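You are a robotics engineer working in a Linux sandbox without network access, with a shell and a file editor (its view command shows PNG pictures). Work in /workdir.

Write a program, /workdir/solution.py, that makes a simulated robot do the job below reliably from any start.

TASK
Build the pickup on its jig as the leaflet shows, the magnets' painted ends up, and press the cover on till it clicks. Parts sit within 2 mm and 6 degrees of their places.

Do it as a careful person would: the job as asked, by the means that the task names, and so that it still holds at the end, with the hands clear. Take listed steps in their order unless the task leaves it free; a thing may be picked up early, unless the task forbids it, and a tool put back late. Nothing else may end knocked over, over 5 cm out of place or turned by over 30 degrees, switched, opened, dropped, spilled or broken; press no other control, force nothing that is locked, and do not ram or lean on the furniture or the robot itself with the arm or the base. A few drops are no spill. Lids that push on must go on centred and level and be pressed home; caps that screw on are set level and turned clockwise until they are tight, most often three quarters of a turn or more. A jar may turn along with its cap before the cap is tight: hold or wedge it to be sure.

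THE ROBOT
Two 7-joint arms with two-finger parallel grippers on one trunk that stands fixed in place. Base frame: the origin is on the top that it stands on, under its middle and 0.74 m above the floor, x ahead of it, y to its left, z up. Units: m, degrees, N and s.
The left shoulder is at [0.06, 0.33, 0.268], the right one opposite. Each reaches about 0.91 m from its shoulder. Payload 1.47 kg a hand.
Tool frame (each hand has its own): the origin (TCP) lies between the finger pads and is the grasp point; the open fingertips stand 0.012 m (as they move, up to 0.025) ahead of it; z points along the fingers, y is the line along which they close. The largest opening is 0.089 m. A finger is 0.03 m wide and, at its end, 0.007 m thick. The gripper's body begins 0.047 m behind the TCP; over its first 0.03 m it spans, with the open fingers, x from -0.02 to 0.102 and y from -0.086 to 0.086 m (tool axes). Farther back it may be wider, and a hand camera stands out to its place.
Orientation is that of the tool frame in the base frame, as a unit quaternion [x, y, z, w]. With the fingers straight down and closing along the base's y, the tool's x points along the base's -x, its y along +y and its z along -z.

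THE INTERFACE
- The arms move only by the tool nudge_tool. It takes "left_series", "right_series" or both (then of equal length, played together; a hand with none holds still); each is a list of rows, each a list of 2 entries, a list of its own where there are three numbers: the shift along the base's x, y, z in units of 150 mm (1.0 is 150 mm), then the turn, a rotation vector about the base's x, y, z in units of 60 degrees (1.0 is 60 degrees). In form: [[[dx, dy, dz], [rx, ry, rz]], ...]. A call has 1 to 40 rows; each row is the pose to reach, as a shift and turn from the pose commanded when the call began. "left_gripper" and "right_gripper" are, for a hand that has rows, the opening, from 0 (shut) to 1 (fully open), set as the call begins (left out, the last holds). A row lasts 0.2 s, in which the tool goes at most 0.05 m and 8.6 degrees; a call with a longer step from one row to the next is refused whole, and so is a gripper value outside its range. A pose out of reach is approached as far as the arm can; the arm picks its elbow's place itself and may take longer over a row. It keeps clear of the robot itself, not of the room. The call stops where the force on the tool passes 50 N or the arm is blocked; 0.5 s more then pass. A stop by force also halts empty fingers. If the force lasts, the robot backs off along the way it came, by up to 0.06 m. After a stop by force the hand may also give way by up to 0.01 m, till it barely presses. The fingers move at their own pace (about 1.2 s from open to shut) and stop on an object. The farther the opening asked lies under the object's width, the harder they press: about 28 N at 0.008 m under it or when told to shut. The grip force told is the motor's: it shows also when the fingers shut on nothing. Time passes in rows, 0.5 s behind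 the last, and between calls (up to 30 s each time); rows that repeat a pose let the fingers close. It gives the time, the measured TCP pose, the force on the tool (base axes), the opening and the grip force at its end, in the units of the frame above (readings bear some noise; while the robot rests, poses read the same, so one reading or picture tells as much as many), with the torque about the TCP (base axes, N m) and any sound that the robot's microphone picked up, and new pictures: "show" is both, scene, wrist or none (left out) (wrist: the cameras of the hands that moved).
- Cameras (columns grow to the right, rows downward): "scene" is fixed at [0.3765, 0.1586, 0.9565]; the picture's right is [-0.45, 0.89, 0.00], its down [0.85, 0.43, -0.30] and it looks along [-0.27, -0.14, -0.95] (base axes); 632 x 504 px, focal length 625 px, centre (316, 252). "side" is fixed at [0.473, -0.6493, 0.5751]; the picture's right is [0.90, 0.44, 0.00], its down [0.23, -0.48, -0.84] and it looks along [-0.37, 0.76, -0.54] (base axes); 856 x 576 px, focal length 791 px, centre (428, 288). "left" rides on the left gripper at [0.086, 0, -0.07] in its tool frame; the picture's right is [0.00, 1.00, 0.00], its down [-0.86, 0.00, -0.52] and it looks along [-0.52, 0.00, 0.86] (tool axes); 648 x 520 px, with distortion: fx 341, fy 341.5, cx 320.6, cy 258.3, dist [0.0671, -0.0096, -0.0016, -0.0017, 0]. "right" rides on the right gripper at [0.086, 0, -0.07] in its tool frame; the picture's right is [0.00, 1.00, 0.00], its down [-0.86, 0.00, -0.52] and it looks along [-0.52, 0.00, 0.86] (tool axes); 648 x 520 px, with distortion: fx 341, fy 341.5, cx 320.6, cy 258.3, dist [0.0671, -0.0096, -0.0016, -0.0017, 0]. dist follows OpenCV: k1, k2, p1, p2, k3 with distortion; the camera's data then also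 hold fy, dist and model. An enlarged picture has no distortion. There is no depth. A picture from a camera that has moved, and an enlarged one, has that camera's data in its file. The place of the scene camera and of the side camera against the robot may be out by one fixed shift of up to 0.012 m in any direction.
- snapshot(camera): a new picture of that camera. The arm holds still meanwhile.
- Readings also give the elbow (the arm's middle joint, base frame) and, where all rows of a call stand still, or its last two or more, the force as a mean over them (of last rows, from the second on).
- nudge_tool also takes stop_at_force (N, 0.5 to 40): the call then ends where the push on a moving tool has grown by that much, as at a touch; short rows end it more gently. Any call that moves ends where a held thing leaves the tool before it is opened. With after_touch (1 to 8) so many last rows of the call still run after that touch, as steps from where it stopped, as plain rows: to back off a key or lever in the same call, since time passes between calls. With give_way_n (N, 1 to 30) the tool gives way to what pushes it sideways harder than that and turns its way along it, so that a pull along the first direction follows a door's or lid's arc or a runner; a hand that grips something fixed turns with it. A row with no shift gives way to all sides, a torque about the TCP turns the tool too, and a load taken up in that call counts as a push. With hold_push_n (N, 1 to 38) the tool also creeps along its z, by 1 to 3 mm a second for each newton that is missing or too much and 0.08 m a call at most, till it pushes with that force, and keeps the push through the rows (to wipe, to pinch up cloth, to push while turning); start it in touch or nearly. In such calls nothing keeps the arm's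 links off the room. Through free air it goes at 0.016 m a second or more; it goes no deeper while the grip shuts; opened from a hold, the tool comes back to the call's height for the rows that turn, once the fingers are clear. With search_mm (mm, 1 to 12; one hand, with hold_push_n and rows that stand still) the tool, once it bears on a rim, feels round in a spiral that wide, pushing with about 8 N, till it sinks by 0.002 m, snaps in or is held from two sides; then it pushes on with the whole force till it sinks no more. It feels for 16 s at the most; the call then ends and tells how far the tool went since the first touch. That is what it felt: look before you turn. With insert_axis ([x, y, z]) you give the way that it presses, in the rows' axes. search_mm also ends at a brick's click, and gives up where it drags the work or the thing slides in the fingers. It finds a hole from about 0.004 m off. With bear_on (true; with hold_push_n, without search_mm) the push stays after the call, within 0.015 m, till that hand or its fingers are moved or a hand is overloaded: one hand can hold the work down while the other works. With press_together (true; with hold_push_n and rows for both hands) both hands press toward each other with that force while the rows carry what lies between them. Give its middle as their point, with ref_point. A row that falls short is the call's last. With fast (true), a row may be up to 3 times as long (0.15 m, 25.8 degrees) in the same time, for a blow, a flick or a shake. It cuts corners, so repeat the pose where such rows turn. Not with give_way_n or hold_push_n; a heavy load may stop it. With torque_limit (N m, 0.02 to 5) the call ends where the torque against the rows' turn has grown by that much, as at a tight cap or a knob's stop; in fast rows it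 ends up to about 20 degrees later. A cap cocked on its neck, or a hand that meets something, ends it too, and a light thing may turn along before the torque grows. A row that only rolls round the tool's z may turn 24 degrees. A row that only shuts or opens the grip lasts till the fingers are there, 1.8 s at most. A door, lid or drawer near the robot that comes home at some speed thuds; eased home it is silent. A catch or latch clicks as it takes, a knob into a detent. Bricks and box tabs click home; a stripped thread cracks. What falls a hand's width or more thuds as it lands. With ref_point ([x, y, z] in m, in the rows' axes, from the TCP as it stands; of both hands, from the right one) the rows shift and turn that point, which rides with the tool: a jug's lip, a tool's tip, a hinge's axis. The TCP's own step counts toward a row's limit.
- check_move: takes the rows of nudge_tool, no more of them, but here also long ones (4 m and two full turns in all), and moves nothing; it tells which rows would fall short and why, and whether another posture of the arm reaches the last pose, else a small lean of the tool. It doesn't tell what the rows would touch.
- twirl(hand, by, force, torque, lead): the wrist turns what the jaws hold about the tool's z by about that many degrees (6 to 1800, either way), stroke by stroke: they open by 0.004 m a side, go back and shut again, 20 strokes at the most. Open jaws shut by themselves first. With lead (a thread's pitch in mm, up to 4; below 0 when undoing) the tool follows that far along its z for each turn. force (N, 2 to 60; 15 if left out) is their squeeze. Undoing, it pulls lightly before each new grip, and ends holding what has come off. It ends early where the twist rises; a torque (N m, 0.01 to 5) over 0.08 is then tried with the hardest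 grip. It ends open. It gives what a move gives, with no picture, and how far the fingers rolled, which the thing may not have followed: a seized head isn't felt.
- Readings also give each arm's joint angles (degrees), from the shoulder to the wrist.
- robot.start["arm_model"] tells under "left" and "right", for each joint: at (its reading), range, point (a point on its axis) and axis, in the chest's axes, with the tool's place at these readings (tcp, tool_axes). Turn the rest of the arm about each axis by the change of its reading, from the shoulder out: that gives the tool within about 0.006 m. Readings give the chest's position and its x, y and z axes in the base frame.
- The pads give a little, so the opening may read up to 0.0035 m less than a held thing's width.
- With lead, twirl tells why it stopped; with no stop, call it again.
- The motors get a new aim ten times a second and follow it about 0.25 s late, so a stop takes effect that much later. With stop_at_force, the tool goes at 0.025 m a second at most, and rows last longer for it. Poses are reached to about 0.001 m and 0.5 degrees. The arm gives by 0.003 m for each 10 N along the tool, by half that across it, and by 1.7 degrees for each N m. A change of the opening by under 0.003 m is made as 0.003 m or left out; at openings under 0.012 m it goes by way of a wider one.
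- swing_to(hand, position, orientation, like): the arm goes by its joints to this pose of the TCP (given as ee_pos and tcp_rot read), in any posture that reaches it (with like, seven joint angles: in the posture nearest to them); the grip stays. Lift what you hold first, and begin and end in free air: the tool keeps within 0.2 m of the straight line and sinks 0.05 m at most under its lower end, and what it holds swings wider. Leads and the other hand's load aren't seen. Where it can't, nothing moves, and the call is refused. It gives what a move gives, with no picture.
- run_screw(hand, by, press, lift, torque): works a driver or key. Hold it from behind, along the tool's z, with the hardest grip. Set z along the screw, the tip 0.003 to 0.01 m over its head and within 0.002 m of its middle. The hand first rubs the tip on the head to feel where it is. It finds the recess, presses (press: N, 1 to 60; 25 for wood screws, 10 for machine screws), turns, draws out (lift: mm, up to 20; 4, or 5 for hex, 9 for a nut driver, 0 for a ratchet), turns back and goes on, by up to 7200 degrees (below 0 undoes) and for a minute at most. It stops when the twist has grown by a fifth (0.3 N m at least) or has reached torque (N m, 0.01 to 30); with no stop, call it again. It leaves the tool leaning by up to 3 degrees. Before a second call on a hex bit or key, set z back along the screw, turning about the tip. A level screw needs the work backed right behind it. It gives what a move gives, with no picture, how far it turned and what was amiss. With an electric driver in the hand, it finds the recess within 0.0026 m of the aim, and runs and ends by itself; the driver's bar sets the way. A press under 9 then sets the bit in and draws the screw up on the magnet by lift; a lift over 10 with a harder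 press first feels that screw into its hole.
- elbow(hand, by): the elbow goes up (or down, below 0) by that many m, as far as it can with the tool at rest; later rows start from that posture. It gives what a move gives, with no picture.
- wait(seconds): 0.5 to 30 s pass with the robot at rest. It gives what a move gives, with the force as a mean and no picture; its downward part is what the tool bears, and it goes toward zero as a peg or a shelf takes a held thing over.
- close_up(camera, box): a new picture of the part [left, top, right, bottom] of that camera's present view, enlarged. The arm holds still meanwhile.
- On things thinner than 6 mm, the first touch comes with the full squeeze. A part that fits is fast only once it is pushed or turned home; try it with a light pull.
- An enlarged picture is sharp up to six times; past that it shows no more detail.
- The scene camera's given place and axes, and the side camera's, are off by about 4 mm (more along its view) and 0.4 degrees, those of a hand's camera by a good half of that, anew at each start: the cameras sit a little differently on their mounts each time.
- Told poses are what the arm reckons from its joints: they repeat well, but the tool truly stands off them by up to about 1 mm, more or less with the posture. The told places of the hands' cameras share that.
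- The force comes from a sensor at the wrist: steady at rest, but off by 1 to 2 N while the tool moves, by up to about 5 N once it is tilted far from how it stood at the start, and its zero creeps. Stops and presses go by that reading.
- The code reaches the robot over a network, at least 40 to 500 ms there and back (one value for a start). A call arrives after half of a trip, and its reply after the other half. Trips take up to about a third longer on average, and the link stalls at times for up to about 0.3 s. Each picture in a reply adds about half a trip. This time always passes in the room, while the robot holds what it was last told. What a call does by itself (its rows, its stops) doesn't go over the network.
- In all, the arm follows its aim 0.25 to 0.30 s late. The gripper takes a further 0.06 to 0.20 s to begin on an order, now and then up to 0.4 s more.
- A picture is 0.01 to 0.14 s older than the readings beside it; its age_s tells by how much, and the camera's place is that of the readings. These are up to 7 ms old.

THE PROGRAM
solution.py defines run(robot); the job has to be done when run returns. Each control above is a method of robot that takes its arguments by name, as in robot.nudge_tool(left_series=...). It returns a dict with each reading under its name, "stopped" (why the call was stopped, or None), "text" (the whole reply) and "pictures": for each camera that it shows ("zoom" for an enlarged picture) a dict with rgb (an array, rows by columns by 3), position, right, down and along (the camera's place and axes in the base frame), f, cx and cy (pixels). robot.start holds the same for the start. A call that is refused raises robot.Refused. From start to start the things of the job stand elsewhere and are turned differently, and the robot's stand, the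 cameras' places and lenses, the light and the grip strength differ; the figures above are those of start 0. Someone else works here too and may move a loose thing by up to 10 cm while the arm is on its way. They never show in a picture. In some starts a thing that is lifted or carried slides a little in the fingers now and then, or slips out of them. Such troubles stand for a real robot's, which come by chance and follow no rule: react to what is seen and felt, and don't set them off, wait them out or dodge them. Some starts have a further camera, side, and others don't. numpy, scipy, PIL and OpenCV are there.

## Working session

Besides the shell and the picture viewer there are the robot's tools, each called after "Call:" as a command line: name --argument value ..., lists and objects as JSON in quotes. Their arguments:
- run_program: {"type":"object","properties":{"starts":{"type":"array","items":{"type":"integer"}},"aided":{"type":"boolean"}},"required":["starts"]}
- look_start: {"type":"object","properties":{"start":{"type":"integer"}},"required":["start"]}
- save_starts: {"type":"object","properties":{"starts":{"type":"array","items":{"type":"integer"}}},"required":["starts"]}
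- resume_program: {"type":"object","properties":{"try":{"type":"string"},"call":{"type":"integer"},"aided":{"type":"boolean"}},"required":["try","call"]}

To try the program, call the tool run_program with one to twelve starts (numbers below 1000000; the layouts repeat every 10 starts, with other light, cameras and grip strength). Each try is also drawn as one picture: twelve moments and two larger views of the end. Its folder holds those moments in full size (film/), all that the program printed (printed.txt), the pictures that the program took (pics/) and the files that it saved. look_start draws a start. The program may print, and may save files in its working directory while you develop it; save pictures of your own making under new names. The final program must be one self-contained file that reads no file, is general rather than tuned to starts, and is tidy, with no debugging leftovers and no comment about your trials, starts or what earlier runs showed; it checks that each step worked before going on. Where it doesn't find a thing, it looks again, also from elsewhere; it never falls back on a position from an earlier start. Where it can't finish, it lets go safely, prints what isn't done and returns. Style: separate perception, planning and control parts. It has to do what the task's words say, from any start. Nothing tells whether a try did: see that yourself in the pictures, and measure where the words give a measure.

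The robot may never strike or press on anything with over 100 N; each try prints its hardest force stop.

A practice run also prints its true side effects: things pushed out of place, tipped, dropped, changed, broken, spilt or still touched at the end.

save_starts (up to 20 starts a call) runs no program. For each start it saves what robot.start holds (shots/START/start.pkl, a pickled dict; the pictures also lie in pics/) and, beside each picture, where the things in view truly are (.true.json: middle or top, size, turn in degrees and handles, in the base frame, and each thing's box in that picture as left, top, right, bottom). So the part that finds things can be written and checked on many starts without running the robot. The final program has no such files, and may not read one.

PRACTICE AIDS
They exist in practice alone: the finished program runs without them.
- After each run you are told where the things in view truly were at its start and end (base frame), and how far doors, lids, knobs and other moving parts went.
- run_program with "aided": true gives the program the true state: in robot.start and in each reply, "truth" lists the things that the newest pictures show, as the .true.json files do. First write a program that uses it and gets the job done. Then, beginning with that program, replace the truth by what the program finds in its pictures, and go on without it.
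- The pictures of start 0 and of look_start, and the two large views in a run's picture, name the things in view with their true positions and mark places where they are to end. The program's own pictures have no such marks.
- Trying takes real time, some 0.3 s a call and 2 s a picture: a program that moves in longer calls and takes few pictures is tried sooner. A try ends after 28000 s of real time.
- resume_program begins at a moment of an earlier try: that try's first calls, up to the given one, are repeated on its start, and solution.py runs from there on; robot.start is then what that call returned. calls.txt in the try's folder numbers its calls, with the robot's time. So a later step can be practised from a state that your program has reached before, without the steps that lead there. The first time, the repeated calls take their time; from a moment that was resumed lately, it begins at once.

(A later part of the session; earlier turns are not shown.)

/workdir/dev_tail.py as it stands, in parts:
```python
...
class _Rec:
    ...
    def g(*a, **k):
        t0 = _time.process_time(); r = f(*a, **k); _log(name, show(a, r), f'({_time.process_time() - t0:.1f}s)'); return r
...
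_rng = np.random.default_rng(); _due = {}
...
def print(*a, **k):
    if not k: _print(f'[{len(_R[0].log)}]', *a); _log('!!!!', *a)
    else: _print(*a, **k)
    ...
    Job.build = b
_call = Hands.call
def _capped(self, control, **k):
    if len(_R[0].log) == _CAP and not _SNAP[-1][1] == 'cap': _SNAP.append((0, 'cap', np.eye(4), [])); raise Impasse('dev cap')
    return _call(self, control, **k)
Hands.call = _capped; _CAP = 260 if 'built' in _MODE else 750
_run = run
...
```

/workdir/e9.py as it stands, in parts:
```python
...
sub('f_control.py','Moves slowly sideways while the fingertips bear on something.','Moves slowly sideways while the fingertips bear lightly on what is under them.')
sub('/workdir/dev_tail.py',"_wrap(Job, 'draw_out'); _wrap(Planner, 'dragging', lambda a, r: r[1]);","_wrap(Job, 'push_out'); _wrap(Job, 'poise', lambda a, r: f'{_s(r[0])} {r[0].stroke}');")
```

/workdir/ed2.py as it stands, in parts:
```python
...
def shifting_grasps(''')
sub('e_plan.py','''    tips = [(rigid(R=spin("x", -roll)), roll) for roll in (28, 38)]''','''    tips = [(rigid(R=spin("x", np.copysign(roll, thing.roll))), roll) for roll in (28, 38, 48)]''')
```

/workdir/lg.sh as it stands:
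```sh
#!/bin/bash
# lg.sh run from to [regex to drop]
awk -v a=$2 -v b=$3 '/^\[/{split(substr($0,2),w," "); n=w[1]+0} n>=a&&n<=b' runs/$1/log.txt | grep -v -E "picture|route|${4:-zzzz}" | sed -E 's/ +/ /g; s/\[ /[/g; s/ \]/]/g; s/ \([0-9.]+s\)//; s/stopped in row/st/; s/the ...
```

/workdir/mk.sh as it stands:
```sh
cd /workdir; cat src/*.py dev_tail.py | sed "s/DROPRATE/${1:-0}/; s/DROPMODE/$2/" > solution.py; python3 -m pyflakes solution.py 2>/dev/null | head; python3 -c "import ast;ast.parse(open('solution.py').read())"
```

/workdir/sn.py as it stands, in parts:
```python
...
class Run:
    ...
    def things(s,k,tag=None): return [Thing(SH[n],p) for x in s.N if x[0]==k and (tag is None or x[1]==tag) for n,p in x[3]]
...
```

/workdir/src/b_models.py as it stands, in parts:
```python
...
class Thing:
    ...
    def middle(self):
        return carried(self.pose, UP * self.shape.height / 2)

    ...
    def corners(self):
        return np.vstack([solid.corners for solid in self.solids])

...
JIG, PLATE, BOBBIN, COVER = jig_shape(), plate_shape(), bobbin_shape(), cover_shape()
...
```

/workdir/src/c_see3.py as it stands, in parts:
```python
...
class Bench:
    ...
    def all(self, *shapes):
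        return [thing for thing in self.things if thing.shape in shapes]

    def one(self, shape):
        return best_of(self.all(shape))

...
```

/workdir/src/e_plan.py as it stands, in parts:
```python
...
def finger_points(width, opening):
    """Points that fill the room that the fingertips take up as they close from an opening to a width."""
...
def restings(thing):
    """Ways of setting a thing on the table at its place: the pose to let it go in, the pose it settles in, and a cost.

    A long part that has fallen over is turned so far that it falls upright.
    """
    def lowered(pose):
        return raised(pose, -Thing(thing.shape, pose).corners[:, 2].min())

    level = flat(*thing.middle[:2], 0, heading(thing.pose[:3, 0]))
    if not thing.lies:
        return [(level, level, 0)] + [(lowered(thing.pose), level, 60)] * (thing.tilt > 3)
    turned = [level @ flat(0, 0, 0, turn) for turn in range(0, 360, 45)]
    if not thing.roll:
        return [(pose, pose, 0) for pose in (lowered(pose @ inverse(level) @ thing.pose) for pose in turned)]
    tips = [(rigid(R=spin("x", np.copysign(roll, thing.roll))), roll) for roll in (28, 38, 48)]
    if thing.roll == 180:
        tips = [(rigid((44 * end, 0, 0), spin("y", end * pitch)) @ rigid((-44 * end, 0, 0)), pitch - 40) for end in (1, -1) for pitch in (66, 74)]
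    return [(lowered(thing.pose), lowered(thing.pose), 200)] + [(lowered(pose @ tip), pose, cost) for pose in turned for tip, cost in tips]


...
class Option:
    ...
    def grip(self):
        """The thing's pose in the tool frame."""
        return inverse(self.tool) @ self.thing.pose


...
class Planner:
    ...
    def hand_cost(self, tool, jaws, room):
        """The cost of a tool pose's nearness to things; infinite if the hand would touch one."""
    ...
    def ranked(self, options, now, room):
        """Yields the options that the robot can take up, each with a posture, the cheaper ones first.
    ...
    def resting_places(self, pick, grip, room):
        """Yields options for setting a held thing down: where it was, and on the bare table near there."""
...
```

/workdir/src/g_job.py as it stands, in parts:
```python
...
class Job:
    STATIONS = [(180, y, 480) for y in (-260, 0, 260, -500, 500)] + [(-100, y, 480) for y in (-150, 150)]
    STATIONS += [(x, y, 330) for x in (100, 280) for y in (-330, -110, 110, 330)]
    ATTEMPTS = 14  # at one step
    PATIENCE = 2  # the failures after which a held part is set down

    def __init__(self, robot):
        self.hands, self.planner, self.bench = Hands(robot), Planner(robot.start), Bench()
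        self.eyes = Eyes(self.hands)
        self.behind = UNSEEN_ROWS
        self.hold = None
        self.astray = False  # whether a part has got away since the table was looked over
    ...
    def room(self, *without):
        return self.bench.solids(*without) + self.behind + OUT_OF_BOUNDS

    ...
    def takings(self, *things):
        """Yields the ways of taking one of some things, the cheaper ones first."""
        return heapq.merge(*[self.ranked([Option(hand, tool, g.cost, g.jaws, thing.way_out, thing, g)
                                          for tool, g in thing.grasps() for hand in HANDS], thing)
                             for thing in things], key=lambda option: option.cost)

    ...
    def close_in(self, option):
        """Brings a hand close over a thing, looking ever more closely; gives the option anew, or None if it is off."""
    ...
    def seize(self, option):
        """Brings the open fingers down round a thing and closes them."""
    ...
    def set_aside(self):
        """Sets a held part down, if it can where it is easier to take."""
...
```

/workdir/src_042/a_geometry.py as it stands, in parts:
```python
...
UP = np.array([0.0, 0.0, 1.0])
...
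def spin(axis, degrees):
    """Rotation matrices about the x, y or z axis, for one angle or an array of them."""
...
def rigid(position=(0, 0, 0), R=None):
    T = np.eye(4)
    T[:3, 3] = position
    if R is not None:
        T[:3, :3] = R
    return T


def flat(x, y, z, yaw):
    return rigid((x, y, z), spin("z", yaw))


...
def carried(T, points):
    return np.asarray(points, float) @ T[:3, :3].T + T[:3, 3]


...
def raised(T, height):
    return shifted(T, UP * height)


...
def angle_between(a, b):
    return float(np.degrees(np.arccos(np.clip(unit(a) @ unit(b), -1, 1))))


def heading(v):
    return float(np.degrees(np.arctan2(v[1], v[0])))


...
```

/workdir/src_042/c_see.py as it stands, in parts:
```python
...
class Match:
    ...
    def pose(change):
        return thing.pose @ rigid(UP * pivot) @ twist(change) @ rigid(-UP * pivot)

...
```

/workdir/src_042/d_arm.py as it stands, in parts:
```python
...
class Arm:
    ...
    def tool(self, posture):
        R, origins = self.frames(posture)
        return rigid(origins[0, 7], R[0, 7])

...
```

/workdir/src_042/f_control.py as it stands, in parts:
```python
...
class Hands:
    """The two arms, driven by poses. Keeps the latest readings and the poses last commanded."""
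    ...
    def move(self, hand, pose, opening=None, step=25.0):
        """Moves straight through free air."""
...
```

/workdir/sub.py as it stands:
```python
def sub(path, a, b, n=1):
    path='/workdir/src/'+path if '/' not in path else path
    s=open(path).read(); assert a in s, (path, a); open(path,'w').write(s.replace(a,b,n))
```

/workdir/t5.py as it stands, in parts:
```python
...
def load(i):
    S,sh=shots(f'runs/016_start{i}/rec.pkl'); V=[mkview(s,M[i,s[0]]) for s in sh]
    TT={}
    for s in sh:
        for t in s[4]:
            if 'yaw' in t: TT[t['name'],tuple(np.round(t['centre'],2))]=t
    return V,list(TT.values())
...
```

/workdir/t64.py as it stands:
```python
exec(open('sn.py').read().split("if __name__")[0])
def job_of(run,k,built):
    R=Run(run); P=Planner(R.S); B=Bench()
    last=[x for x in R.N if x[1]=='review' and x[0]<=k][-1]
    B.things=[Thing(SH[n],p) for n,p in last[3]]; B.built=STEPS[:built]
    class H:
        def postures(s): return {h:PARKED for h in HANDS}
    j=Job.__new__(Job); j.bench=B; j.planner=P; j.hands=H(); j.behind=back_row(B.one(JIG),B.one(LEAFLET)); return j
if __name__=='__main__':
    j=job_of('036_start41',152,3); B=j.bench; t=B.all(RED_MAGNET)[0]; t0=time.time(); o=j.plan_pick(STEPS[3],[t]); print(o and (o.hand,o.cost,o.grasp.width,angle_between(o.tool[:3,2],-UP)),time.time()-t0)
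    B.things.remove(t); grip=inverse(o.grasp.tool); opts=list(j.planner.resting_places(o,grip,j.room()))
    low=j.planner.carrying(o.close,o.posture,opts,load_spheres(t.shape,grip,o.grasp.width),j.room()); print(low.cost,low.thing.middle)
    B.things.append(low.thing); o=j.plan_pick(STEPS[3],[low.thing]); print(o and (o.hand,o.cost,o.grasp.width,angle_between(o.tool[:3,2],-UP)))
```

View /workdir/pics/a.png

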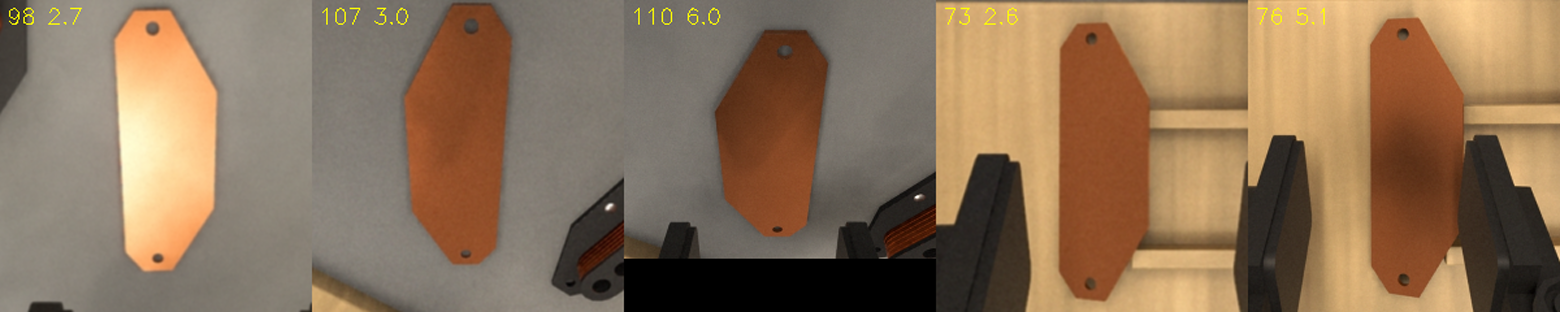

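```bash
cd /workdir && grep -E "DROP|!!!!" runs/045_start2/log.txt | cut -c1-110; ./lg.sh 045_start2 152 163 "^ +<" | cut -c1-100| tail -8; sed -n 158,168p runs/045_start2/calls.txt | tr '\n' ';'; sh mk.sh 0 shortbuilt2; sed -i 's/ATTEMPTS = 14/ATTEMPTS = 6/; s/_CAP = 260/_CAP = 170/' solution.py
```

```text
[ 81   158]    DROP
[ 82   163] !!!! cover: the held thing left the tool
[114   235]    DROP
[115   238] !!!! cover: the held thing left the tool
[180   415] !!!! Stopped: the cover is nowhere to be seen. Not done: cover.
[182   424] !!!! real 871 cpu 157 sim 423.8
[156 347] swing r [162.2 -112.2 240.7] w 0.0 F [0.6 -0.5 -0.8] [71 -42 -15 149 4 80 -120] dq 1 
[157 347] review 
[158 354] swing r [155.9 -42.7 594.1] w 0.0 F [0.4 -0.6 -0.5] [78 -36 -7 94 3 95 -61] dq 2 
[159 356] swing r [60.3 -196. 841.6] w 0.0 F [0.6 -0.6 -0.6] [88 -30 -1 40 2 110 -1] dq 2 
[160 358] swing l [11.8 54.8 596.7] w 39.9 F [-0.8 1.8 0.5] [86 -41 8 97 1 95 49] dq 3 
[161 360] swing l [35.9 108.9 241.7] w 39.9 F [0.7 0.1 0.] [89 -52 18 154 -2 79 100] dq 3 
[162 360] review 
[163 369] swing l [182.8 175.5 246.5] w 39.9 F [0.6 0.1 -0.2] [71 -48 -14 150 -9 90 -27] dq 2 
158 341.9 s close_up;159 346.9 s swing_to;160 347.1 s close_up;161 354.2 s swing_to;162 356.3 s swing_to;163 358.3 s swing_to;164 360.5 s swing_to;165 360.8 s close_up;166 369.1 s swing_to;167 372.4 s swing_to;168 372.6 s close_up;
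```

Call:
resume_program --try "045_start2" --call 121 --aided true

```text
start 2: the program ran to its end; ended at 430 s after 91 calls; force stops 0; side effects: none; picture: runs/051_start2/film.png
truly, at the start (base frame, m): copper base plate middle [0.124, 0.197, 0.018], turned -90.0 degrees; wound bobbin middle [0.213, 0.226, 0.017], turned 74.0 degrees; blue-tipped pole magnet middle [0.109, -0.151, 0.01], turned 13.0 degrees; blue-tipped pole magnet middle [0.212, -0.156, 0.01], turned -39.0 degrees; red-tipped pole magnet middle [0.136, -0.121, 0.011], turned -144.0 degrees; red-tipped pole magnet middle [0.206, -0.209, 0.011], turned -61.0 degrees; blue-tipped pole magnet middle [0.177, -0.168, 0.02], turned 90.0 degrees; blue-tipped pole magnet middle [0.14, -0.169, 0.01], turned 1.0 degrees; pickup cover middle [0.299, 0.155, 0.013], turned -163.0 degrees; pickup leaflet middle [0.501, -0.013, 0.133], turned -95.0 degrees; magnet rack middle [0.177, -0.18, 0.009], turned -90.0 degrees; pickup parts board middle [0.187, 0.197, 0.009], turned -90.0 degrees; yellow patch lead middle [0.403, -0.516, 0.003]; blue patch lead middle [0.321, -0.516, 0.003]; pickup jig middle [0.167, 0.03, 0.019], turned -90.0 degrees; red patch lead middle [0.239, -0.517, 0.003]
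truly, at the end (base frame, m): copper base plate middle [0.163, 0.03, 0.028], turned -90.0 degrees; wound bobbin middle [0.163, 0.03, 0.037], turned -90.0 degrees; blue-tipped pole magnet middle [0.109, -0.151, 0.01], turned 13.0 degrees; blue-tipped pole magnet middle [0.212, -0.156, 0.01], turned -39.0 degrees; red-tipped pole magnet middle [0.136, -0.121, 0.011], turned -144.0 degrees; red-tipped pole magnet middle [0.206, -0.209, 0.011], turned -61.0 degrees; blue-tipped pole magnet middle [0.177, -0.168, 0.02], turned 90.0 degrees; blue-tipped pole magnet middle [0.14, -0.169, 0.01], turned 1.0 degrees; pickup cover middle [0.167, 0.03, 0.039], turned -90.0 degrees
[51] cover: it had to be set down for another grasp
[88] real 282 cpu 50 sim 429.8
```

```bash
cd /workdir && grep -E "DROP|!!!!" runs/034_start6/log.txt | cut -c1-110 | tail -12; n=$(wc -l < runs/034_start6/calls.txt); echo $n; grep -E "^\[3(0|1|2)" runs/034_start6/log.txt | grep -E "DROP|left the tool|swing" | cut -c1-70 | head -8; sed -n 312,332p runs/034_start6/calls.txt | tr '\n' ';'; sh mk.sh 0 built8; sed -i 's/ATTEMPTS = 14/ATTEMPTS = 6/; s/_CAP = 260/_CAP = 170/' solution.py
```

```text
[ 42    99] !!!! base plate: it had to be set down for another grasp
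[142   261]    DROP
[143   266] !!!! red magnet in hole 4: the held thing left the tool
[223   431]    DROP
[224   436] !!!! blue magnet in hole 5: the held thing left the tool
[254   495]    DROP
[255   499] !!!! blue magnet in hole 1: the held thing left the tool
[312   599]    DROP
[313   603] !!!! cover: the held thing left the tool
[380   758] !!!! Stopped: the cover is nowhere to be seen. Not done: cover.
[382   766] !!!! real 1200 cpu 144 sim 765.7
386
[302   586]    swing l [287.  139.6 120.9] w 12.9 F [-0.1  0.5  0.3] [
[312   599]    DROP
[313   603] !!!! cover: the held thing left the tool
[315   607]    swing l [240.4 -46.8 398.5] w 0.0 F [-0.4  0.3  0.4] [ 
[316   609]    swing l [121.5 -10.7 677.8] w 0.0 F [-0.6 -0.7  0.8] [ 
[317   612]    swing l [ 59.3 195.4 840.6] w 0.0 F [-0.7 -0.3  0.8] [ 
[318   614]    swing r [ 205.3 -149.9  633.8] w 25.8 F [ 0.6 -0.5  0.1
[319   617]    swing r [ 239.8 -260.6  392.9] w 25.8 F [ 0.3 -0.7  0.1
312 597.2 s nudge_tool;313 598.9 s nudge_tool;314 599.2 s check_move;315 600.3 s nudge_tool;316 601.8 s nudge_tool;317 603.3 s nudge_tool;318 604.8 s nudge_tool;319 607.4 s swing_to;320 609.3 s swing_to;321 611.9 s swing_to;322 614.4 s swing_to;323 617.0 s swing_to;324 617.3 s close_up;325 620.1 s swing_to;326 622.6 s swing_to;327 625.4 s swing_to;328 627.3 s swing_to;329 627.7 s close_up;330 629.9 s swing_to;331 630.3 s close_up;332 638.9 s swing_to;
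```

Call:
resume_program --try "034_start6" --call 319 --aided true

```text
start 6: the program ran to its end; ended at 777 s after 72 calls; force stops 0; side effects: none; picture: runs/052_start6/film.png
truly, at the start (base frame, m): copper base plate middle [0.115, 0.2, 0.018], turned -100.0 degrees; wound bobbin middle [0.178, 0.189, 0.017], turned -100.0 degrees; blue-tipped pole magnet middle [0.236, -0.279, 0.01], turned -100.0 degrees; blue-tipped pole magnet middle [0.136, -0.214, 0.01], turned 140.0 degrees; red-tipped pole magnet middle [0.227, -0.163, 0.011], turned 157.0 degrees; red-tipped pole magnet middle [0.141, -0.169, 0.003], turned -90.0 degrees; blue-tipped pole magnet middle [0.219, -0.194, 0.01], turned 11.0 degrees; blue-tipped pole magnet middle [0.177, -0.216, 0.02], turned 90.0 degrees; pickup cover middle [0.28, 0.139, 0.014], turned 164.0 degrees; pickup leaflet middle [0.504, 0.052, 0.133], turned -77.0 degrees; pickup jig middle [0.167, 0.03, 0.019], turned -90.0 degrees; pickup parts board middle [0.177, 0.189, 0.009], turned -100.0 degrees; magnet rack middle [0.177, -0.18, 0.009], turned -90.0 degrees; yellow patch lead middle [0.403, -0.516, 0.003]; blue patch lead middle [0.321, -0.516, 0.003]
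truly, at the end (base frame, m): copper base plate middle [0.163, 0.03, 0.028], turned -90.0 degrees; wound bobbin middle [0.163, 0.03, 0.037], turned -90.0 degrees; blue-tipped pole magnet middle [0.167, 0.046, 0.039], turned -88.0 degrees; blue-tipped pole magnet middle [0.167, 0.004, 0.039], turned 150.0 degrees; red-tipped pole magnet middle [0.167, 0.035, 0.04], turned 169.0 degrees; red-tipped pole magnet middle [0.167, 0.025, 0.04], turned 32.0 degrees; blue-tipped pole magnet middle [0.167, 0.056, 0.039], turned 14.0 degrees; blue-tipped pole magnet middle [0.198, 0.043, 0.023], turned 126.0 degrees; pickup cover middle [0.167, 0.03, 0.039], turned -90.0 degrees
[69] real 253 cpu 44 sim 776.4
```

```bash
cd /workdir && ./lg.sh 034_start6 220 232 "^ +<|true_mount|review|explore" | cut -c1-150 | head -20; cat > t77.py <<'E'
import pickle,numpy as np
S,L=pickle.load(open('/workdir/runs/034_start6/rec.pkl','rb'))
last=None
for k,(n,kw,r) in enumerate(L,1):
    if n=='close_up' and k>215 and k<330:
        t=[(round(x['centre'][0]*1e3),round(x['centre'][1]*1e3),round(x['centre'][2]*1e3),x.get('tilt')) for x in r['truth'] if 'blue-t' in x['name'] and abs(x['centre'][1]-0.03)<0.06 ]
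        if t!=last: print(k,t)
        last=t
E
python3 t77.py
```

```text
[220 426] nudge l [177.9 -216.1 68.8] w 6.5 F [-0.3 0.5 -0.3] [74 28 5 106 -3 45 -100] 
[222 431] nudge l [167.4 12.9 96.9] w 6.5 F [-0.3 0.2 0.3] [65 -13 7 154 2 38 -155] 
[222 431] glide None 16 drift [0 0 0 0 0 0 1]
[222 431] carry <opt left c47 [167.2 13.2 76.1] lean0 yaw135 g0 [65 -13 7 154 2 38 -155]>
[223 431] sight_assembly [166.3 29.8 1.2] <jig [166.8 29.3 0.] y-90 t0.0 s0.68/0.93 err[-0.2 -0.7 -1.] tt0>
[223 431] DROP
[224 436] nudge l [167.4 13.3 94.6] w 0.0 F [-0.3 0.4 0.2] [65 -12 7 155 2 38 -155] 
[224 436] !!!! blue magnet in hole 5: the held thing left the tool
[225 436] sight_assembly [166.5 29.8 1.2] <jig [167. 29.4 0.] y-90 t0.0 s0.77/0.75 err[-0. -0.6 -1.] tt0>
[225 436] lift_of 1.6381782143404244
[225 436] build =========== done blue magnet in hole 5
[226 438] nudge l [166.9 13.3 121.4] w 0.0 F [0. 0.5 -0.1] [65 -17 7 153 2 44 -155] 
[227 441] swing l [118.7 -93.2 554.9] w 0.0 F [-0.4 -0.1 0.2] [76 -23 4 96 2 77 -78] dq 2 
[228 443] swing l [60.3 197. 841.6] w 0.0 F [-0.5 -0.6 0.8] [87 -30 -1 40 3 110 -1] dq 3 
[229 446] swing r [204.9 -149.8 635.4] w 25.8 F [0. -0.4 0.5] [63 -36 -7 81 1 111 -76] dq 0 
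[230 448] swing r [239.4 -260.8 392.3] w 25.8 F [-0.1 -0.2 0.1] [40 -41 -14 122 -1 113 -150] dq 0 
[232 452] swing r [203.1 -147.9 635.] w 25.8 F [0.2 -0.2 0.] [64 -35 -7 81 0 112 -76] dq 1 
216 [(167, 45, 39, 0)]
223 [(167, 45, 39, 0), (167, 13, 70, 0)]
225 [(167, 45, 39, 0), (166, 14, 39, 0)]
252 [(167, 45, 39, 0), (167, 56, 69, 1), (166, 14, 39, 0)]
254 [(167, 45, 39, 0), (167, 55, 68, 1), (166, 14, 39, 0)]
256 [(167, 45, 39, 0), (166, 56, 39, 0), (166, 14, 39, 0)]
285 [(167, 45, 39, 0), (167, 4, 67, 1), (166, 56, 39, 0), (166, 14, 39, 0)]
287 [(167, 45, 39, 0), (166, 4, 67, 1), (166, 56, 39, 0), (166, 14, 39, 0)]
293 [(167, 45, 38, 0), (167, 3, 67, 2), (167, 56, 38, 0), (166, 14, 38, 0)]
300 [(167, 46, 39, 0), (167, 4, 39, 0), (167, 56, 39, 0), (166, 14, 39, 0)]
```

```bash
cd /workdir && ./lg.sh 034_start6 308 315 "^ +<|true_mount|review|explore" | cut -c1-150; cat > t77.py <<'E'
import pickle,numpy as np
for run,a,b in (('034_start6',298,400),('052_start6',0,99)):
  S,L=pickle.load(open(f'/workdir/runs/{run}/rec.pkl','rb'))
  last=None
  for k,(n,kw,r) in enumerate(L,1):
    if n=='close_up' and k>a and k<b:
        t=[(round(x['centre'][0]*1e3),round(x['centre'][1]*1e3),round(x['centre'][2]*1e3),x.get('tilt')) for x in r['truth'] if 'blue-t' in x['name'] and abs(x['centre'][1]-0.03)<0.06 ]
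        if t!=last and t: print(run,k,t); last=t
E
python3 t77.py | head -14;  ./lg.sh 052_start6 25 70 "^ +<(red|blue|jig|rack|leaf|board|bobbin)|true_mount|review|explore|swing" | cut -c1-150 | head -40
```

```text
[308 592] nudge l [286.8 138.2 56.1] w 30.0 F [-0.3 0.4 0.2] [26 -8 12 156 10 40 14] 
[309 596] nudge l [283.4 138.1 37.7] w 30.0 F [-0.1 0.4 0.3] [26 -4 13 158 10 35 15] stop_at_force=4 
[310 597] nudge l [283.3 138.1 37.6] w 20.1 F [-0.1 0.4 0.3] [26 -4 13 158 10 35 15] 
[311 599] nudge l [286.9 138.3 59.5] w 20.1 F [-0.1 0.2 0.] [26 -8 12 156 10 40 14] 
[312 599] DROP
[313 603] nudge l [259.2 113.6 61.2] w 0.0 F [-0.3 0.7 0.2] [31 -10 16 158 9 39 7] 
[313 603] !!!! cover: the held thing left the tool
[314 605] nudge l [259.2 113. 122.1] w 0.0 F [0. 0.3 0.1] [31 -21 15 155 10 52 6] 
[315 607] swing l [240.4 -46.8 398.5] w 0.0 F [-0.4 0.3 0.4] [49 -24 11 116 7 72 3] dq 1 
034_start6 300 [(167, 46, 39, 0), (167, 4, 39, 0), (167, 56, 39, 0), (166, 14, 39, 0)]
052_start6 8 [(167, 45, 39, 0), (167, 4, 39, 0), (167, 56, 39, 0), (198, 43, 23, 90)]
052_start6 57 [(167, 46, 39, 0), (167, 4, 39, 0), (167, 56, 39, 0), (198, 43, 23, 90)]
 <cover [284.7 134.4 6.6] y159 t8.6 s0.85/0.99 err[-1.2 -2.8 0.5] tt8>
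 <cover [284.5 136.9 6.1] y160 t8.4 s0.96/0.96 err[-1.4 -0.1 -0.] tt8>
[33 705] plan_pick <opt right c51 [289.1 137.2 36.7] lean8 yaw-20 g0 [66 20 -6 109 11 57 74]>
[38 727] nudge r [292.4 138.1 120.6] w 30.0 F [0.5 -0.8 0.5] [65 20 -5 108 11 56 75] 
 <cover [285.5 137.6 6.1] y159 t8.0 s0.98/1.00 err[-0.5 0.4 0.] tt8>
[39 727] follow_up <opt right c51 [289.8 136.8 36.8] lean8 yaw-21 g0 [66 19 -6 111 12 54 74]>
[40 729] nudge r [292.6 136.2 121.5] w 30.0 F [0. -0.6 0.4] [65 19 -5 111 11 54 74] 
[41 731] nudge r [292.9 136.4 59.1] w 30.0 F [0.3 -0.3 0.3] [64 25 -4 113 12 46 72] 
[42 731] measure <cover [285.6 137.7 6.2] y159 t8.4 s0.94/1.00 err[-0.4 0.5 0.1] tt8>
[42 731] follow_up <opt right c51 [290. 136.8 36.9] lean8 yaw-21 g0 [66 19 -6 111 12 54 73]>
[43 732] nudge r [292.3 136.3 55.3] w 30.0 F [0. -0.7 0.3] [64 25 -4 114 13 44 72] 
[44 735] nudge r [290.4 136.7 37.2] w 30.0 F [-0.1 -0.7 0.5] [64 27 -3 114 14 42 71] stop_at_force=4 
[45 737] nudge r [290.5 136.8 37.7] w 19.8 F [0. -0.6 1.] [64 27 -3 114 14 43 71] 
[46 738] nudge r [292.9 136. 58.4] w 19.8 F [0.1 -0.8 0.3] [64 25 -3 113 13 45 72] 
[48 744] nudge r [165.6 30.2 92.5] w 19.8 F [0.4 -0.5 0.2] [63 -4 10 147 1 38 -17] 
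[48 744] glide None 20 drift [-2 0 2 0 0 0 0]
[48 744] carry <opt right c33 [165.8 30.2 67.2] lean0 yaw90 g0 [63 -4 10 147 1 38 -17]>
[49 744] sight_assembly [166.9 30. 1.4] <jig [166.9 29.1 0.] y-90 t0.0 s0.73/0.32 err[-0.1 -0.9 -1.] tt0>
[50 746] nudge r [167.1 29.4 90.2] w 19.8 F [0.1 -0.5 0.2] [63 -4 10 147 1 37 -18] 
[51 746] sight_assembly [167. 30.1 1.4] <jig [166.9 29.1 0.] y-90 t0.0 s0.76/0.31 err[-0.1 -0.9 -1.] tt0>
[51 746] find_held <cover [167.2 29. 58.8] y-90 t0.5 s0.94/0.78 err[0.1 -0. -0.2] tt1> moved [-0. 0.1 -0.5 -0.5 0.3 -0.]
[52 748] nudge r [167. 30.7 90.2] w 19.8 F [0. -0.6 0.] [63 -4 10 146 2 38 -18] 
[53 749] nudge r [166.9 30.5 88.2] w 19.8 F [0.1 -0.9 0.2] [63 -3 10 147 2 37 -18] 
[54 752] nudge r [167.1 30.9 65.] w 19.8 F [0.3 -0.4 2.] [63 0 11 148 0 32 -16] stop_at_force=8 
[54 752] insert search=False lift 0.9
[55 754] nudge r [166.8 30. 64.4] w 29.6 F [0.1 -0.8 0.3] [63 0 11 148 0 32 -16] 
[56 755] nudge r [166.6 30.5 87.9] w 29.6 F [0.1 -0.5 0.3] [63 -4 11 147 1 36 -17] 
[57 755] sight_assembly [166.9 30.3 1.] <jig [166.9 29.6 0.] y-90 t0.0 s0.73/0.90 err[-0.1 -0.4 -1.] tt0>
[57 755] lift_of 0.7665291864604669
[58 757] nudge r [166.9 30.3 121.4] w 29.6 F [0.3 -0.6 0.2] [63 -9 11 146 2 43 -18] 
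[60 760] nudge r [166.3 29.8 93.7] w 9.5 F [0. -0.8 0.3] [34 -6 40 147 6 38 -21] 
[61 761] nudge r [166.3 29.8 91.] w 9.5 F [0.4 -0.7 0.1] [34 -6 40 147 6 37 -21] 
[62 762] nudge r [167.4 30.1 89.3] w 9.5 F [0.2 -0.6 0.3] [34 -5 40 147 5 37 -21] 
[62 762] poise <opt right c26 [166.9 29.6 71.2] lean0 yaw90 g0 [34 -11 39 145 10 44 -24]> None
[63 766] nudge r [167.1 29.9 70.8] w 9.5 F [-0.2 -1.9 3.1] [33 -1 40 148 2 33 -18] stop_at_force=26 heard: snap | st 16 (right hand): touch
[64 767] nudge r [166.3 28.7 74.9] w 9.5 F [0. -0.6 0.] [33 -3 41 148 3 34 -18] 
[65 769] nudge r [166.1 29. 94.5] w 9.5 F [0.3 -0.9 0.2] [34 -6 40 147 7 38 -21] 
[65 769] press 0.6456473923900887
[65 769] build =========== done cover
[65 769] set_aside None
```

```bash
cd /workdir && python3 - <<'E'
from sub import sub
sub('e_plan.py','''thing.roll))), roll) for roll in (28, 38, 48)]''','''thing.roll))), cost) for roll, cost in ((28, 28), (38, 38), (48, 90))]''')
s=open('dev_tail.py').read()
s=s.replace("_call = Hands.call\n",'''if 'topple' in _MODE:
    _b, _rest = Job.build, restings
    def _tb2(self, step):
        global restings
        if step.shape is not PLATE:
            sh = step.shape; keep = sh.grasps; sh.grasps = [g for g in keep if g.width > 60]
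            roll = -66 if sh is COVER else _rng.choice([-72, 80])
            def r(thing):
                level = flat(*thing.middle[:2], 0, heading(thing.pose[:3, 0])); out = []
                for turn in range(0, 360, 45):
                    p = level @ flat(0, 0, 0, turn) @ rigid(R=spin('x', roll)); out.append((raised(p, -Thing(sh, p).corners[:, 2].min()), level, 0))
                return out
            try:
                o = [o for o in itertools.islice(self.takings(*self.bench.all(sh)), 60) if (o.grip[:3, :3].T @ UP)[1] * np.sign(roll) > 0.15]
                o = self.close_in(o[0]); self.seize(o); self.hands.move(o.hand, o.close, step=8.0)
                restings = r; self.set_aside(); print('TOPPLED', sh.name, roll)
            except Exception as e: print('topple failed', repr(e)); restings = _rest; self.set_aside()
            restings, sh.grasps, self.astray = _rest, keep, True
        _b(self, step)
    Job.build = _tb2
_call = Hands.call
''')
open('dev_tail.py','w').write(s)
E
cat > t78.py <<'E'
exec(open('t64.py').read().split("\nif __name__")[0])
j=job_of('045_start2',24,1); B=j.bench
for sh,roll in ((COVER,-66),(BOBBIN,-72),(BOBBIN,80)):
    sh.grasps=[g for g in sh.grasps if g.width>60]
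    def restings(thing):
        level = flat(*thing.middle[:2], 0, heading(thing.pose[:3, 0])); out = []
        for turn in range(0, 360, 45):
            p = level @ flat(0, 0, 0, turn) @ rigid(R=spin('x', roll)); out.append((raised(p, -Thing(sh, p).corners[:, 2].min()), level, 0))
        return out
    t=B.one(sh)
    for sg in (1,-1):
        o=[o for o in itertools.islice(j.takings(t),60) if (o.grip[:3,:3].T@UP)[1]*np.sign(roll)*sg>0.15]
        if not o: print(sh.name,roll,sg,None); continue
        o=o[0]; B.things.remove(t); opts=list(j.planner.resting_places(o,o.grip,j.room())); low=next(j.ranked(opts),None); B.things.append(t)
        print(sh.name,roll,sg,round(o.cost),low and (round(low.cost),round(Thing(sh,low.tool@o.grip).tilt)),flush=True)
E
python3 t78.py
```

```text
cover -66 1 85 (418, 9)
cover -66 -1 85 (418, 9)
bobbin -72 1 96 (424, 0)
bobbin -72 -1 102 (428, 0)
bobbin 80 1 102 (428, 0)
bobbin 80 -1 96 (424, 0)
```

```bash
cd /workdir && sed -i 's/sg>0.15/sg>0.35/; s/raised(p, -Thing(sh, p).corners\[:, 2\].min())/raised(p, 3-Thing(sh, p).corners[:, 2].min())/; s/takings(t),60/takings(t),100/' t78.py && python3 t78.py
```

```text
cover -66 1 93 (419, 9)
cover -66 -1 92 (417, 9)
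bobbin -72 1 None
bobbin -72 -1 117 (432, 0)
bobbin 80 1 117 (432, 0)
bobbin 80 -1 None
```

```bash
cd /workdir && sed -i 's/raised(p, 3-Thing/raised(p, 10-Thing/; s/((COVER,-66),(BOBBIN,-72),(BOBBIN,80))/((COVER,-75),(BOBBIN,-85),(BOBBIN,95))/; s/takings(t),100/takings(t),160/' t78.py && python3 t78.py
```

```text
cover -75 1 93 (419, 9)
cover -75 -1 92 (417, 9)
bobbin -85 1 None
bobbin -85 -1 117 (432, 0)
bobbin 95 1 117 (432, 0)
bobbin 95 -1 None
```

```bash
cd /workdir && cat >> t78.py <<'E'
print(len(opts),[ (round(x.cost), round(angle_between(x.tool[:3,2],-UP)), round(carried(x.tool,finger_points(*x.jaws))[:,2].min()), round(j.planner.hand_cost(x.tool,x.jaws,[]) if np.isfinite(j.planner.hand_cost(x.tool,x.jaws,[])) else -1)) for x in opts[1:4]], o)
E
sed -i 's/((COVER,-75),(BOBBIN,-85),(BOBBIN,95))/((COVER,-75),)/; s/, o)$/)/' t78.py; python3 t78.py
```

```text
cover -75 1 93 (419, 9)
cover -75 -1 92 (417, 9)
201 [(80, 51, 4, -1), (76, 51, 4, -1), (64, 51, 4, -1)]
```

```bash
cd /workdir && python3 - <<'E'
s=open('dev_tail.py').read()
a=s.index("                o = [o for o in itertools.islice(self.takings"); b=s.index("                o = self.close_in(o[0])")
s=s[:a]+'''                t = self.bench.one(sh); restings = r
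                o = next(o for o in itertools.islice(self.takings(t), 120) if (x := next(self.ranked(list(self.planner.resting_places(o, o.grip, self.room(t)))[1:60], t), None)) and x.cost < 300)
'''+s[b:].replace('self.close_in(o[0])','self.close_in(o)')
s=s.replace("raised(p, -Thing(sh, p)","raised(p, 4 - Thing(sh, p)").replace("roll = -66 if sh is COVER else _rng.choice([-72, 80])","roll = -70 if sh is COVER else _rng.choice([-80, 90])")
open('dev_tail.py','w').write(s)
E
cat > t78.py <<'E'
exec(open('t64.py').read().split("\nif __name__")[0])
j=job_of('045_start2',24,1); B=j.bench
for sh,roll in ((COVER,-70),(BOBBIN,-80),(BOBBIN,90)):
    sh.grasps=[g for g in sh.grasps if g.width>60]; t0=time.time()
    def restings(thing):
        level = flat(*thing.middle[:2], 0, heading(thing.pose[:3, 0])); out = []
        for turn in range(0, 360, 45):
            p = level @ flat(0, 0, 0, turn) @ rigid(R=spin('x', roll)); out.append((raised(p, 4-Thing(sh, p).corners[:, 2].min()), level, 0))
        return out
    t=B.one(sh)
    o = next(((o.cost,x.cost) for o in itertools.islice(j.takings(t), 120) if (x := next(j.ranked(list(j.planner.resting_places(o, o.grip, j.room(t)))[1:60], t), None)) and x.cost < 300),None)
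    print(sh.name,roll,o,time.time()-t0,flush=True)
E
python3 t78.py
```

```text
cover -70 (np.float64(103.11985009195058), np.float64(33.270655455954795)) 35.81733560562134
bobbin -80 None 19.440457344055176
bobbin 90 None 19.388399124145508
```

```bash
cd /workdir && sed -i 's/raised(p, 4 - Thing(sh, p)/raised(p, 4 + 9 * (sh is BOBBIN) - Thing(sh, p)/' dev_tail.py && sh mk.sh 0 shorttopple && sed -i 's/ATTEMPTS = 14/ATTEMPTS = 6/; s/else 750/else 420/' solution.py
```

```text
(no output)
```

Call:
run_program --starts '[1,2,3,5,6,7]' --aided true

```text
start 1: the program ran to its end; ended at 494 s after 261 calls; force stops 0; side effects: none; picture: runs/053_start1/film.png
truly, at the start (base frame, m): copper base plate middle [0.116, 0.02, 0.018], turned -88.0 degrees; wound bobbin middle [0.18, 0.022, 0.017], turned -88.0 degrees; blue-tipped pole magnet middle [0.103, -0.237, 0.01], turned -164.0 degrees; blue-tipped pole magnet middle [0.208, -0.401, 0.01], turned 106.0 degrees; red-tipped pole magnet middle [0.177, -0.344, 0.021], turned 90.0 degrees; red-tipped pole magnet middle [0.144, -0.406, 0.011], turned 37.0 degrees; blue-tipped pole magnet middle [0.215, -0.369, 0.01], turned -91.0 degrees; blue-tipped pole magnet middle [0.134, -0.431, 0.01], turned -4.0 degrees; pickup cover middle [0.24, 0.025, 0.016], turned -88.0 degrees; pickup leaflet middle [0.477, -0.176, 0.133], turned -76.0 degrees; red plug middle [0.219, -0.8, 0.006], turned 90.0 degrees; red patch lead middle [0.24, -0.717, 0.003]; red plug middle [0.259, -0.8, 0.006], turned 86.0 degrees; blue plug middle [0.301, -0.8, 0.006], turned 125.0 degrees; blue patch lead middle [0.321, -0.716, 0.003]; blue plug middle [0.341, -0.8, 0.006], turned 87.0 degrees
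truly, at the end (base frame, m): copper base plate middle [0.163, -0.17, 0.028], turned -90.0 degrees; wound bobbin middle [0.163, -0.17, 0.037], turned -90.0 degrees; blue-tipped pole magnet middle [0.103, -0.237, 0.01], turned -164.0 degrees; blue-tipped pole magnet middle [0.208, -0.401, 0.01], turned 106.0 degrees; red-tipped pole magnet middle [0.177, -0.344, 0.021], turned 90.0 degrees; red-tipped pole magnet middle [0.144, -0.406, 0.011], turned 37.0 degrees; blue-tipped pole magnet middle [0.215, -0.369, 0.01], turned -91.0 degrees; blue-tipped pole magnet middle [0.134, -0.431, 0.01], turned -4.0 degrees; pickup cover middle [0.167, -0.17, 0.039], turned -90.0 degrees
truly, parts that move: shipping box right back ear turns from 90 (shut) to 0 (open) degrees: 0 at the start, 0 to 0 on the way, 0 at the end; shipping box right lid wing turns from 90 (shut) to 0 (open) degrees: 0 at the start, 0 to 0 on the way, 0 at the end; shipping box right side turns from 90 (shut) to 0 (open) degrees: 0 at the start, 0 to 0 on the way, 0 at the end; shipping box back wall turns from 90 (shut) to 0 (open) degrees: -0 at the start, -0 to -0 on the way, -0 at the end; shipping box lid turns from 90 (shut) to 0 (open) degrees: -0 at the start, -0 to -0 on the way, -0 at the end; shipping box lid flap turns from 90 (shut) to 0 (open) degrees: 0 at the start, 0 to 0 on the way, 0 at the end
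[74] TOPPLED bobbin 90
[108] bobbin: it had to be set down for another grasp
[134] bobbin: it had to be set down for another grasp
[151] bobbin: it had to be set down for another grasp
[168] bobbin: it had to be set down for another grasp
[186] bobbin: it had to be set down for another grasp
[213] topple failed StopIteration()
[261] real 866 cpu 194 sim 493.6

start 2: the program ran to its end; ended at 326 s after 138 calls; force stops 0; side effects: none; picture: runs/053_start2/film.png
truly, at the start (base frame, m): copper base plate middle [0.124, 0.197, 0.018], turned -90.0 degrees; wound bobbin middle [0.213, 0.226, 0.017], turned 74.0 degrees; blue-tipped pole magnet middle [0.109, -0.151, 0.01], turned 13.0 degrees; blue-tipped pole magnet middle [0.212, -0.156, 0.01], turned -39.0 degrees; red-tipped pole magnet middle [0.136, -0.121, 0.011], turned -144.0 degrees; red-tipped pole magnet middle [0.206, -0.209, 0.011], turned -61.0 degrees; blue-tipped pole magnet middle [0.177, -0.168, 0.02], turned 90.0 degrees; blue-tipped pole magnet middle [0.14, -0.169, 0.01], turned 1.0 degrees; pickup cover middle [0.299, 0.155, 0.013], turned -163.0 degrees; pickup leaflet middle [0.501, -0.013, 0.133], turned -95.0 degrees; magnet rack middle [0.177, -0.18, 0.009], turned -90.0 degrees; pickup parts board middle [0.187, 0.197, 0.009], turned -90.0 degrees; yellow patch lead middle [0.403, -0.516, 0.003]; blue patch lead middle [0.321, -0.516, 0.003]; pickup jig middle [0.167, 0.03, 0.019], turned -90.0 degrees; red patch lead middle [0.239, -0.517, 0.003]
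truly, at the end (base frame, m): copper base plate middle [0.163, 0.03, 0.028], turned -90.0 degrees; wound bobbin middle [0.163, 0.03, 0.037], turned -90.0 degrees; blue-tipped pole magnet middle [0.109, -0.151, 0.01], turned 13.0 degrees; blue-tipped pole magnet middle [0.212, -0.156, 0.01], turned -39.0 degrees; red-tipped pole magnet middle [0.136, -0.121, 0.011], turned -144.0 degrees; red-tipped pole magnet middle [0.206, -0.209, 0.011], turned -61.0 degrees; blue-tipped pole magnet middle [0.177, -0.168, 0.02], turned 90.0 degrees; blue-tipped pole magnet middle [0.14, -0.169, 0.01], turned 1.0 degrees; pickup cover middle [0.167, 0.03, 0.039], turned -90.0 degrees
[46] topple failed StopIteration()
[92] topple failed AttributeError("'NoneType' object has no attribute 'hand'")
[138] real 567 cpu 144 sim 326.2

start 3: the program ran to its end; ended at 363 s after 144 calls; force stops 0; side effects: none; picture: runs/053_start3/film.png
truly, at the start (base frame, m): copper base plate middle [0.114, 0.12, 0.018], turned -90.0 degrees; wound bobbin middle [0.171, 0.171, 0.017], turned 96.0 degrees; blue-tipped pole magnet middle [0.118, -0.195, 0.01], turned 172.0 degrees; blue-tipped pole magnet middle [0.227, -0.328, 0.01], turned 171.0 degrees; red-tipped pole magnet middle [0.209, -0.232, 0.011], turned -23.0 degrees; red-tipped pole magnet middle [0.177, -0.34, 0.021], turned 90.0 degrees; blue-tipped pole magnet middle [0.177, -0.268, 0.02], turned 90.0 degrees; blue-tipped pole magnet middle [0.177, -0.316, 0.02], turned 90.0 degrees; pickup cover middle [0.286, 0.097, 0.011], turned 84.0 degrees; pickup leaflet middle [0.502, -0.035, 0.133], turned -84.0 degrees; red plug middle [0.219, -0.7, 0.006], turned 90.0 degrees; red plug middle [0.259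, -0.7, 0.006], turned 86.0 degrees; blue plug middle [0.301, -0.7, 0.006], turned 125.0 degrees; red patch lead middle [0.239, -0.617, 0.003]; blue plug middle [0.341, -0.7, 0.006], turned 87.0 degrees; blue patch lead middle [0.321, -0.616, 0.003]
truly, at the end (base frame, m): copper base plate middle [0.163, -0.07, 0.028], turned -90.0 degrees; wound bobbin middle [0.163, -0.07, 0.037], turned -90.0 degrees; blue-tipped pole magnet middle [0.118, -0.195, 0.01], turned 172.0 degrees; blue-tipped pole magnet middle [0.227, -0.328, 0.01], turned 171.0 degrees; red-tipped pole magnet middle [0.209, -0.232, 0.011], turned -23.0 degrees; red-tipped pole magnet middle [0.177, -0.34, 0.021], turned 90.0 degrees; blue-tipped pole magnet middle [0.177, -0.268, 0.02], turned 90.0 degrees; blue-tipped pole magnet middle [0.177, -0.316, 0.02], turned 90.0 degrees; pickup cover middle [0.167, -0.07, 0.039], turned -90.0 degrees
truly, parts that move: shipping box right side turns from 90 (shut) to 0 (open) degrees: 0 at the start, 0 to 0 on the way, 0 at the end; shipping box right lid wing turns from 90 (shut) to 0 (open) degrees: 0 at the start, 0 to 0 on the way, 0 at the end; shipping box right front ear turns from 90 (shut) to 0 (open) degrees: -0 at the start, -0 to -0 on the way, -0 at the end
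[63] TOPPLED bobbin 90
[100] topple failed StopIteration()
[144] real 589 cpu 121 sim 362.5

start 5: the program ran to its end; ended at 482 s after 200 calls; force stops 0; side effects: none; picture: runs/053_start5/film.png
truly, at the start (base frame, m): copper base plate middle [0.116, 0.054, 0.018], turned -93.0 degrees; wound bobbin middle [0.18, 0.05, 0.017], turned -93.0 degrees; blue-tipped pole magnet middle [0.28, -0.29, 0.01], turned -118.0 degrees; blue-tipped pole magnet middle [0.153, -0.347, 0.01], turned 29.0 degrees; red-tipped pole magnet middle [0.214, -0.308, 0.011], turned 69.0 degrees; red-tipped pole magnet middle [0.215, -0.366, 0.011], turned -122.0 degrees; blue-tipped pole magnet middle [0.184, -0.318, 0.02], turned 89.0 degrees; blue-tipped pole magnet middle [0.139, -0.381, 0.01], turned 173.0 degrees; pickup cover middle [0.241, 0.047, 0.016], turned -93.0 degrees; pickup leaflet middle [0.462, -0.066, 0.133], turned -83.0 degrees; red plug middle [0.219, -0.75, 0.006], turned 90.0 degrees; red plug middle [0.259, -0.75, 0.006], turned 86.0 degrees; red patch lead middle [0.239, -0.667, 0.003]; blue plug middle [0.301, -0.75, 0.006], turned 125.0 degrees; blue patch lead middle [0.321, -0.666, 0.003]; blue plug middle [0.341, -0.75, 0.006], turned 87.0 degrees
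truly, at the end (base frame, m): copper base plate middle [0.163, -0.12, 0.028], turned -90.0 degrees; wound bobbin middle [0.163, -0.12, 0.037], turned -90.0 degrees; blue-tipped pole magnet middle [0.28, -0.29, 0.01], turned -118.0 degrees; blue-tipped pole magnet middle [0.153, -0.347, 0.01], turned 29.0 degrees; red-tipped pole magnet middle [0.214, -0.308, 0.011], turned 69.0 degrees; red-tipped pole magnet middle [0.215, -0.366, 0.011], turned -122.0 degrees; blue-tipped pole magnet middle [0.184, -0.318, 0.02], turned 89.0 degrees; blue-tipped pole magnet middle [0.139, -0.381, 0.01], turned 173.0 degrees; pickup cover middle [0.167, -0.12, 0.039], turned -90.0 degrees
[65] TOPPLED bobbin 90
[120] TOPPLED cover -70
[158] cover: it had to be set down for another grasp
[200] real 756 cpu 148 sim 482.2

start 6: the program ran to its end; ended at 535 s after 230 calls; force stops 0; side effects: none; picture: runs/053_start6/film.png
truly, at the start (base frame, m): copper base plate middle [0.115, 0.2, 0.018], turned -100.0 degrees; wound bobbin middle [0.178, 0.189, 0.017], turned -100.0 degrees; blue-tipped pole magnet middle [0.236, -0.279, 0.01], turned -100.0 degrees; blue-tipped pole magnet middle [0.136, -0.214, 0.01], turned 140.0 degrees; red-tipped pole magnet middle [0.227, -0.163, 0.011], turned 157.0 degrees; red-tipped pole magnet middle [0.141, -0.169, 0.003], turned -90.0 degrees; blue-tipped pole magnet middle [0.219, -0.194, 0.01], turned 11.0 degrees; blue-tipped pole magnet middle [0.177, -0.216, 0.02], turned 90.0 degrees; pickup cover middle [0.28, 0.139, 0.014], turned 164.0 degrees; pickup leaflet middle [0.504, 0.052, 0.133], turned -77.0 degrees; pickup jig middle [0.167, 0.03, 0.019], turned -90.0 degrees; pickup parts board middle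 [0.177, 0.189, 0.009], turned -100.0 degrees; magnet rack middle [0.177, -0.18, 0.009], turned -90.0 degrees; yellow patch lead middle [0.403, -0.516, 0.003]; blue patch lead middle [0.321, -0.516, 0.003]
truly, at the end (base frame, m): copper base plate middle [0.163, 0.03, 0.028], turned -90.0 degrees; wound bobbin middle [0.163, 0.03, 0.037], turned -90.0 degrees; blue-tipped pole magnet middle [0.236, -0.279, 0.01], turned -100.0 degrees; blue-tipped pole magnet middle [0.136, -0.214, 0.01], turned 140.0 degrees; red-tipped pole magnet middle [0.227, -0.163, 0.011], turned 157.0 degrees; red-tipped pole magnet middle [0.141, -0.169, 0.003], turned -90.0 degrees; blue-tipped pole magnet middle [0.219, -0.194, 0.01], turned 11.0 degrees; blue-tipped pole magnet middle [0.177, -0.216, 0.02], turned 90.0 degrees; pickup cover middle [0.167, 0.03, 0.039], turned -90.0 degrees
[42] base plate: it had to be set down for another grasp
[97] TOPPLED bobbin -80
[166] TOPPLED cover -70
[198] cover: it had to be set down for another grasp
[230] real 823 cpu 172 sim 534.8

start 7: the program ran to its end; ended at 367 s after 167 calls; force stops 0; side effects: none; picture: runs/053_start7/film.png
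truly, at the start (base frame, m): copper base plate middle [0.107, 0.146, 0.018], turned -79.0 degrees; wound bobbin middle [0.172, 0.192, 0.017], turned 72.0 degrees; blue-tipped pole magnet middle [0.288, -0.131, 0.01], turned 28.0 degrees; blue-tipped pole magnet middle [0.218, -0.263, 0.003], turned -175.0 degrees; red-tipped pole magnet middle [0.199, -0.218, 0.021], turned 69.0 degrees; red-tipped pole magnet middle [0.207, -0.194, 0.021], turned 82.0 degrees; blue-tipped pole magnet middle [0.205, -0.286, 0.01], turned -102.0 degrees; blue-tipped pole magnet middle [0.173, -0.285, 0.02], turned 69.0 degrees; pickup cover middle [0.282, 0.179, 0.013], turned -120.0 degrees; pickup leaflet middle [0.499, -0.031, 0.133], turned -76.0 degrees; magnet rack middle [0.186, -0.252, 0.009], turned -111.0 degrees; pickup jig middle [0.167, -0.02, 0.019], turned -90.0 degrees; pickup parts board middle [0.169, 0.158, 0.009], turned -79.0 degrees; yellow patch lead middle [0.403, -0.566, 0.003]; blue patch lead middle [0.321, -0.566, 0.003]
truly, at the end (base frame, m): copper base plate middle [0.163, -0.02, 0.028], turned -90.0 degrees; wound bobbin middle [0.163, -0.019, 0.037], turned -90.0 degrees; blue-tipped pole magnet middle [0.288, -0.131, 0.01], turned 28.0 degrees; blue-tipped pole magnet middle [0.218, -0.263, 0.003], turned -175.0 degrees; red-tipped pole magnet middle [0.199, -0.218, 0.021], turned 69.0 degrees; red-tipped pole magnet middle [0.207, -0.194, 0.021], turned 82.0 degrees; blue-tipped pole magnet middle [0.205, -0.286, 0.01], turned -102.0 degrees; blue-tipped pole magnet middle [0.173, -0.285, 0.02], turned 69.0 degrees; pickup cover middle [0.167, -0.019, 0.039], turned -90.0 degrees
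[57] topple failed Trouble('the right hand fell short of its pose')
[84] bobbin: stopped in row 16 (right hand): the held thing left the tool; the commanded pose is now the measured one
[122] topple failed StopIteration()
[167] real 641 cpu 150 sim 367.0
```

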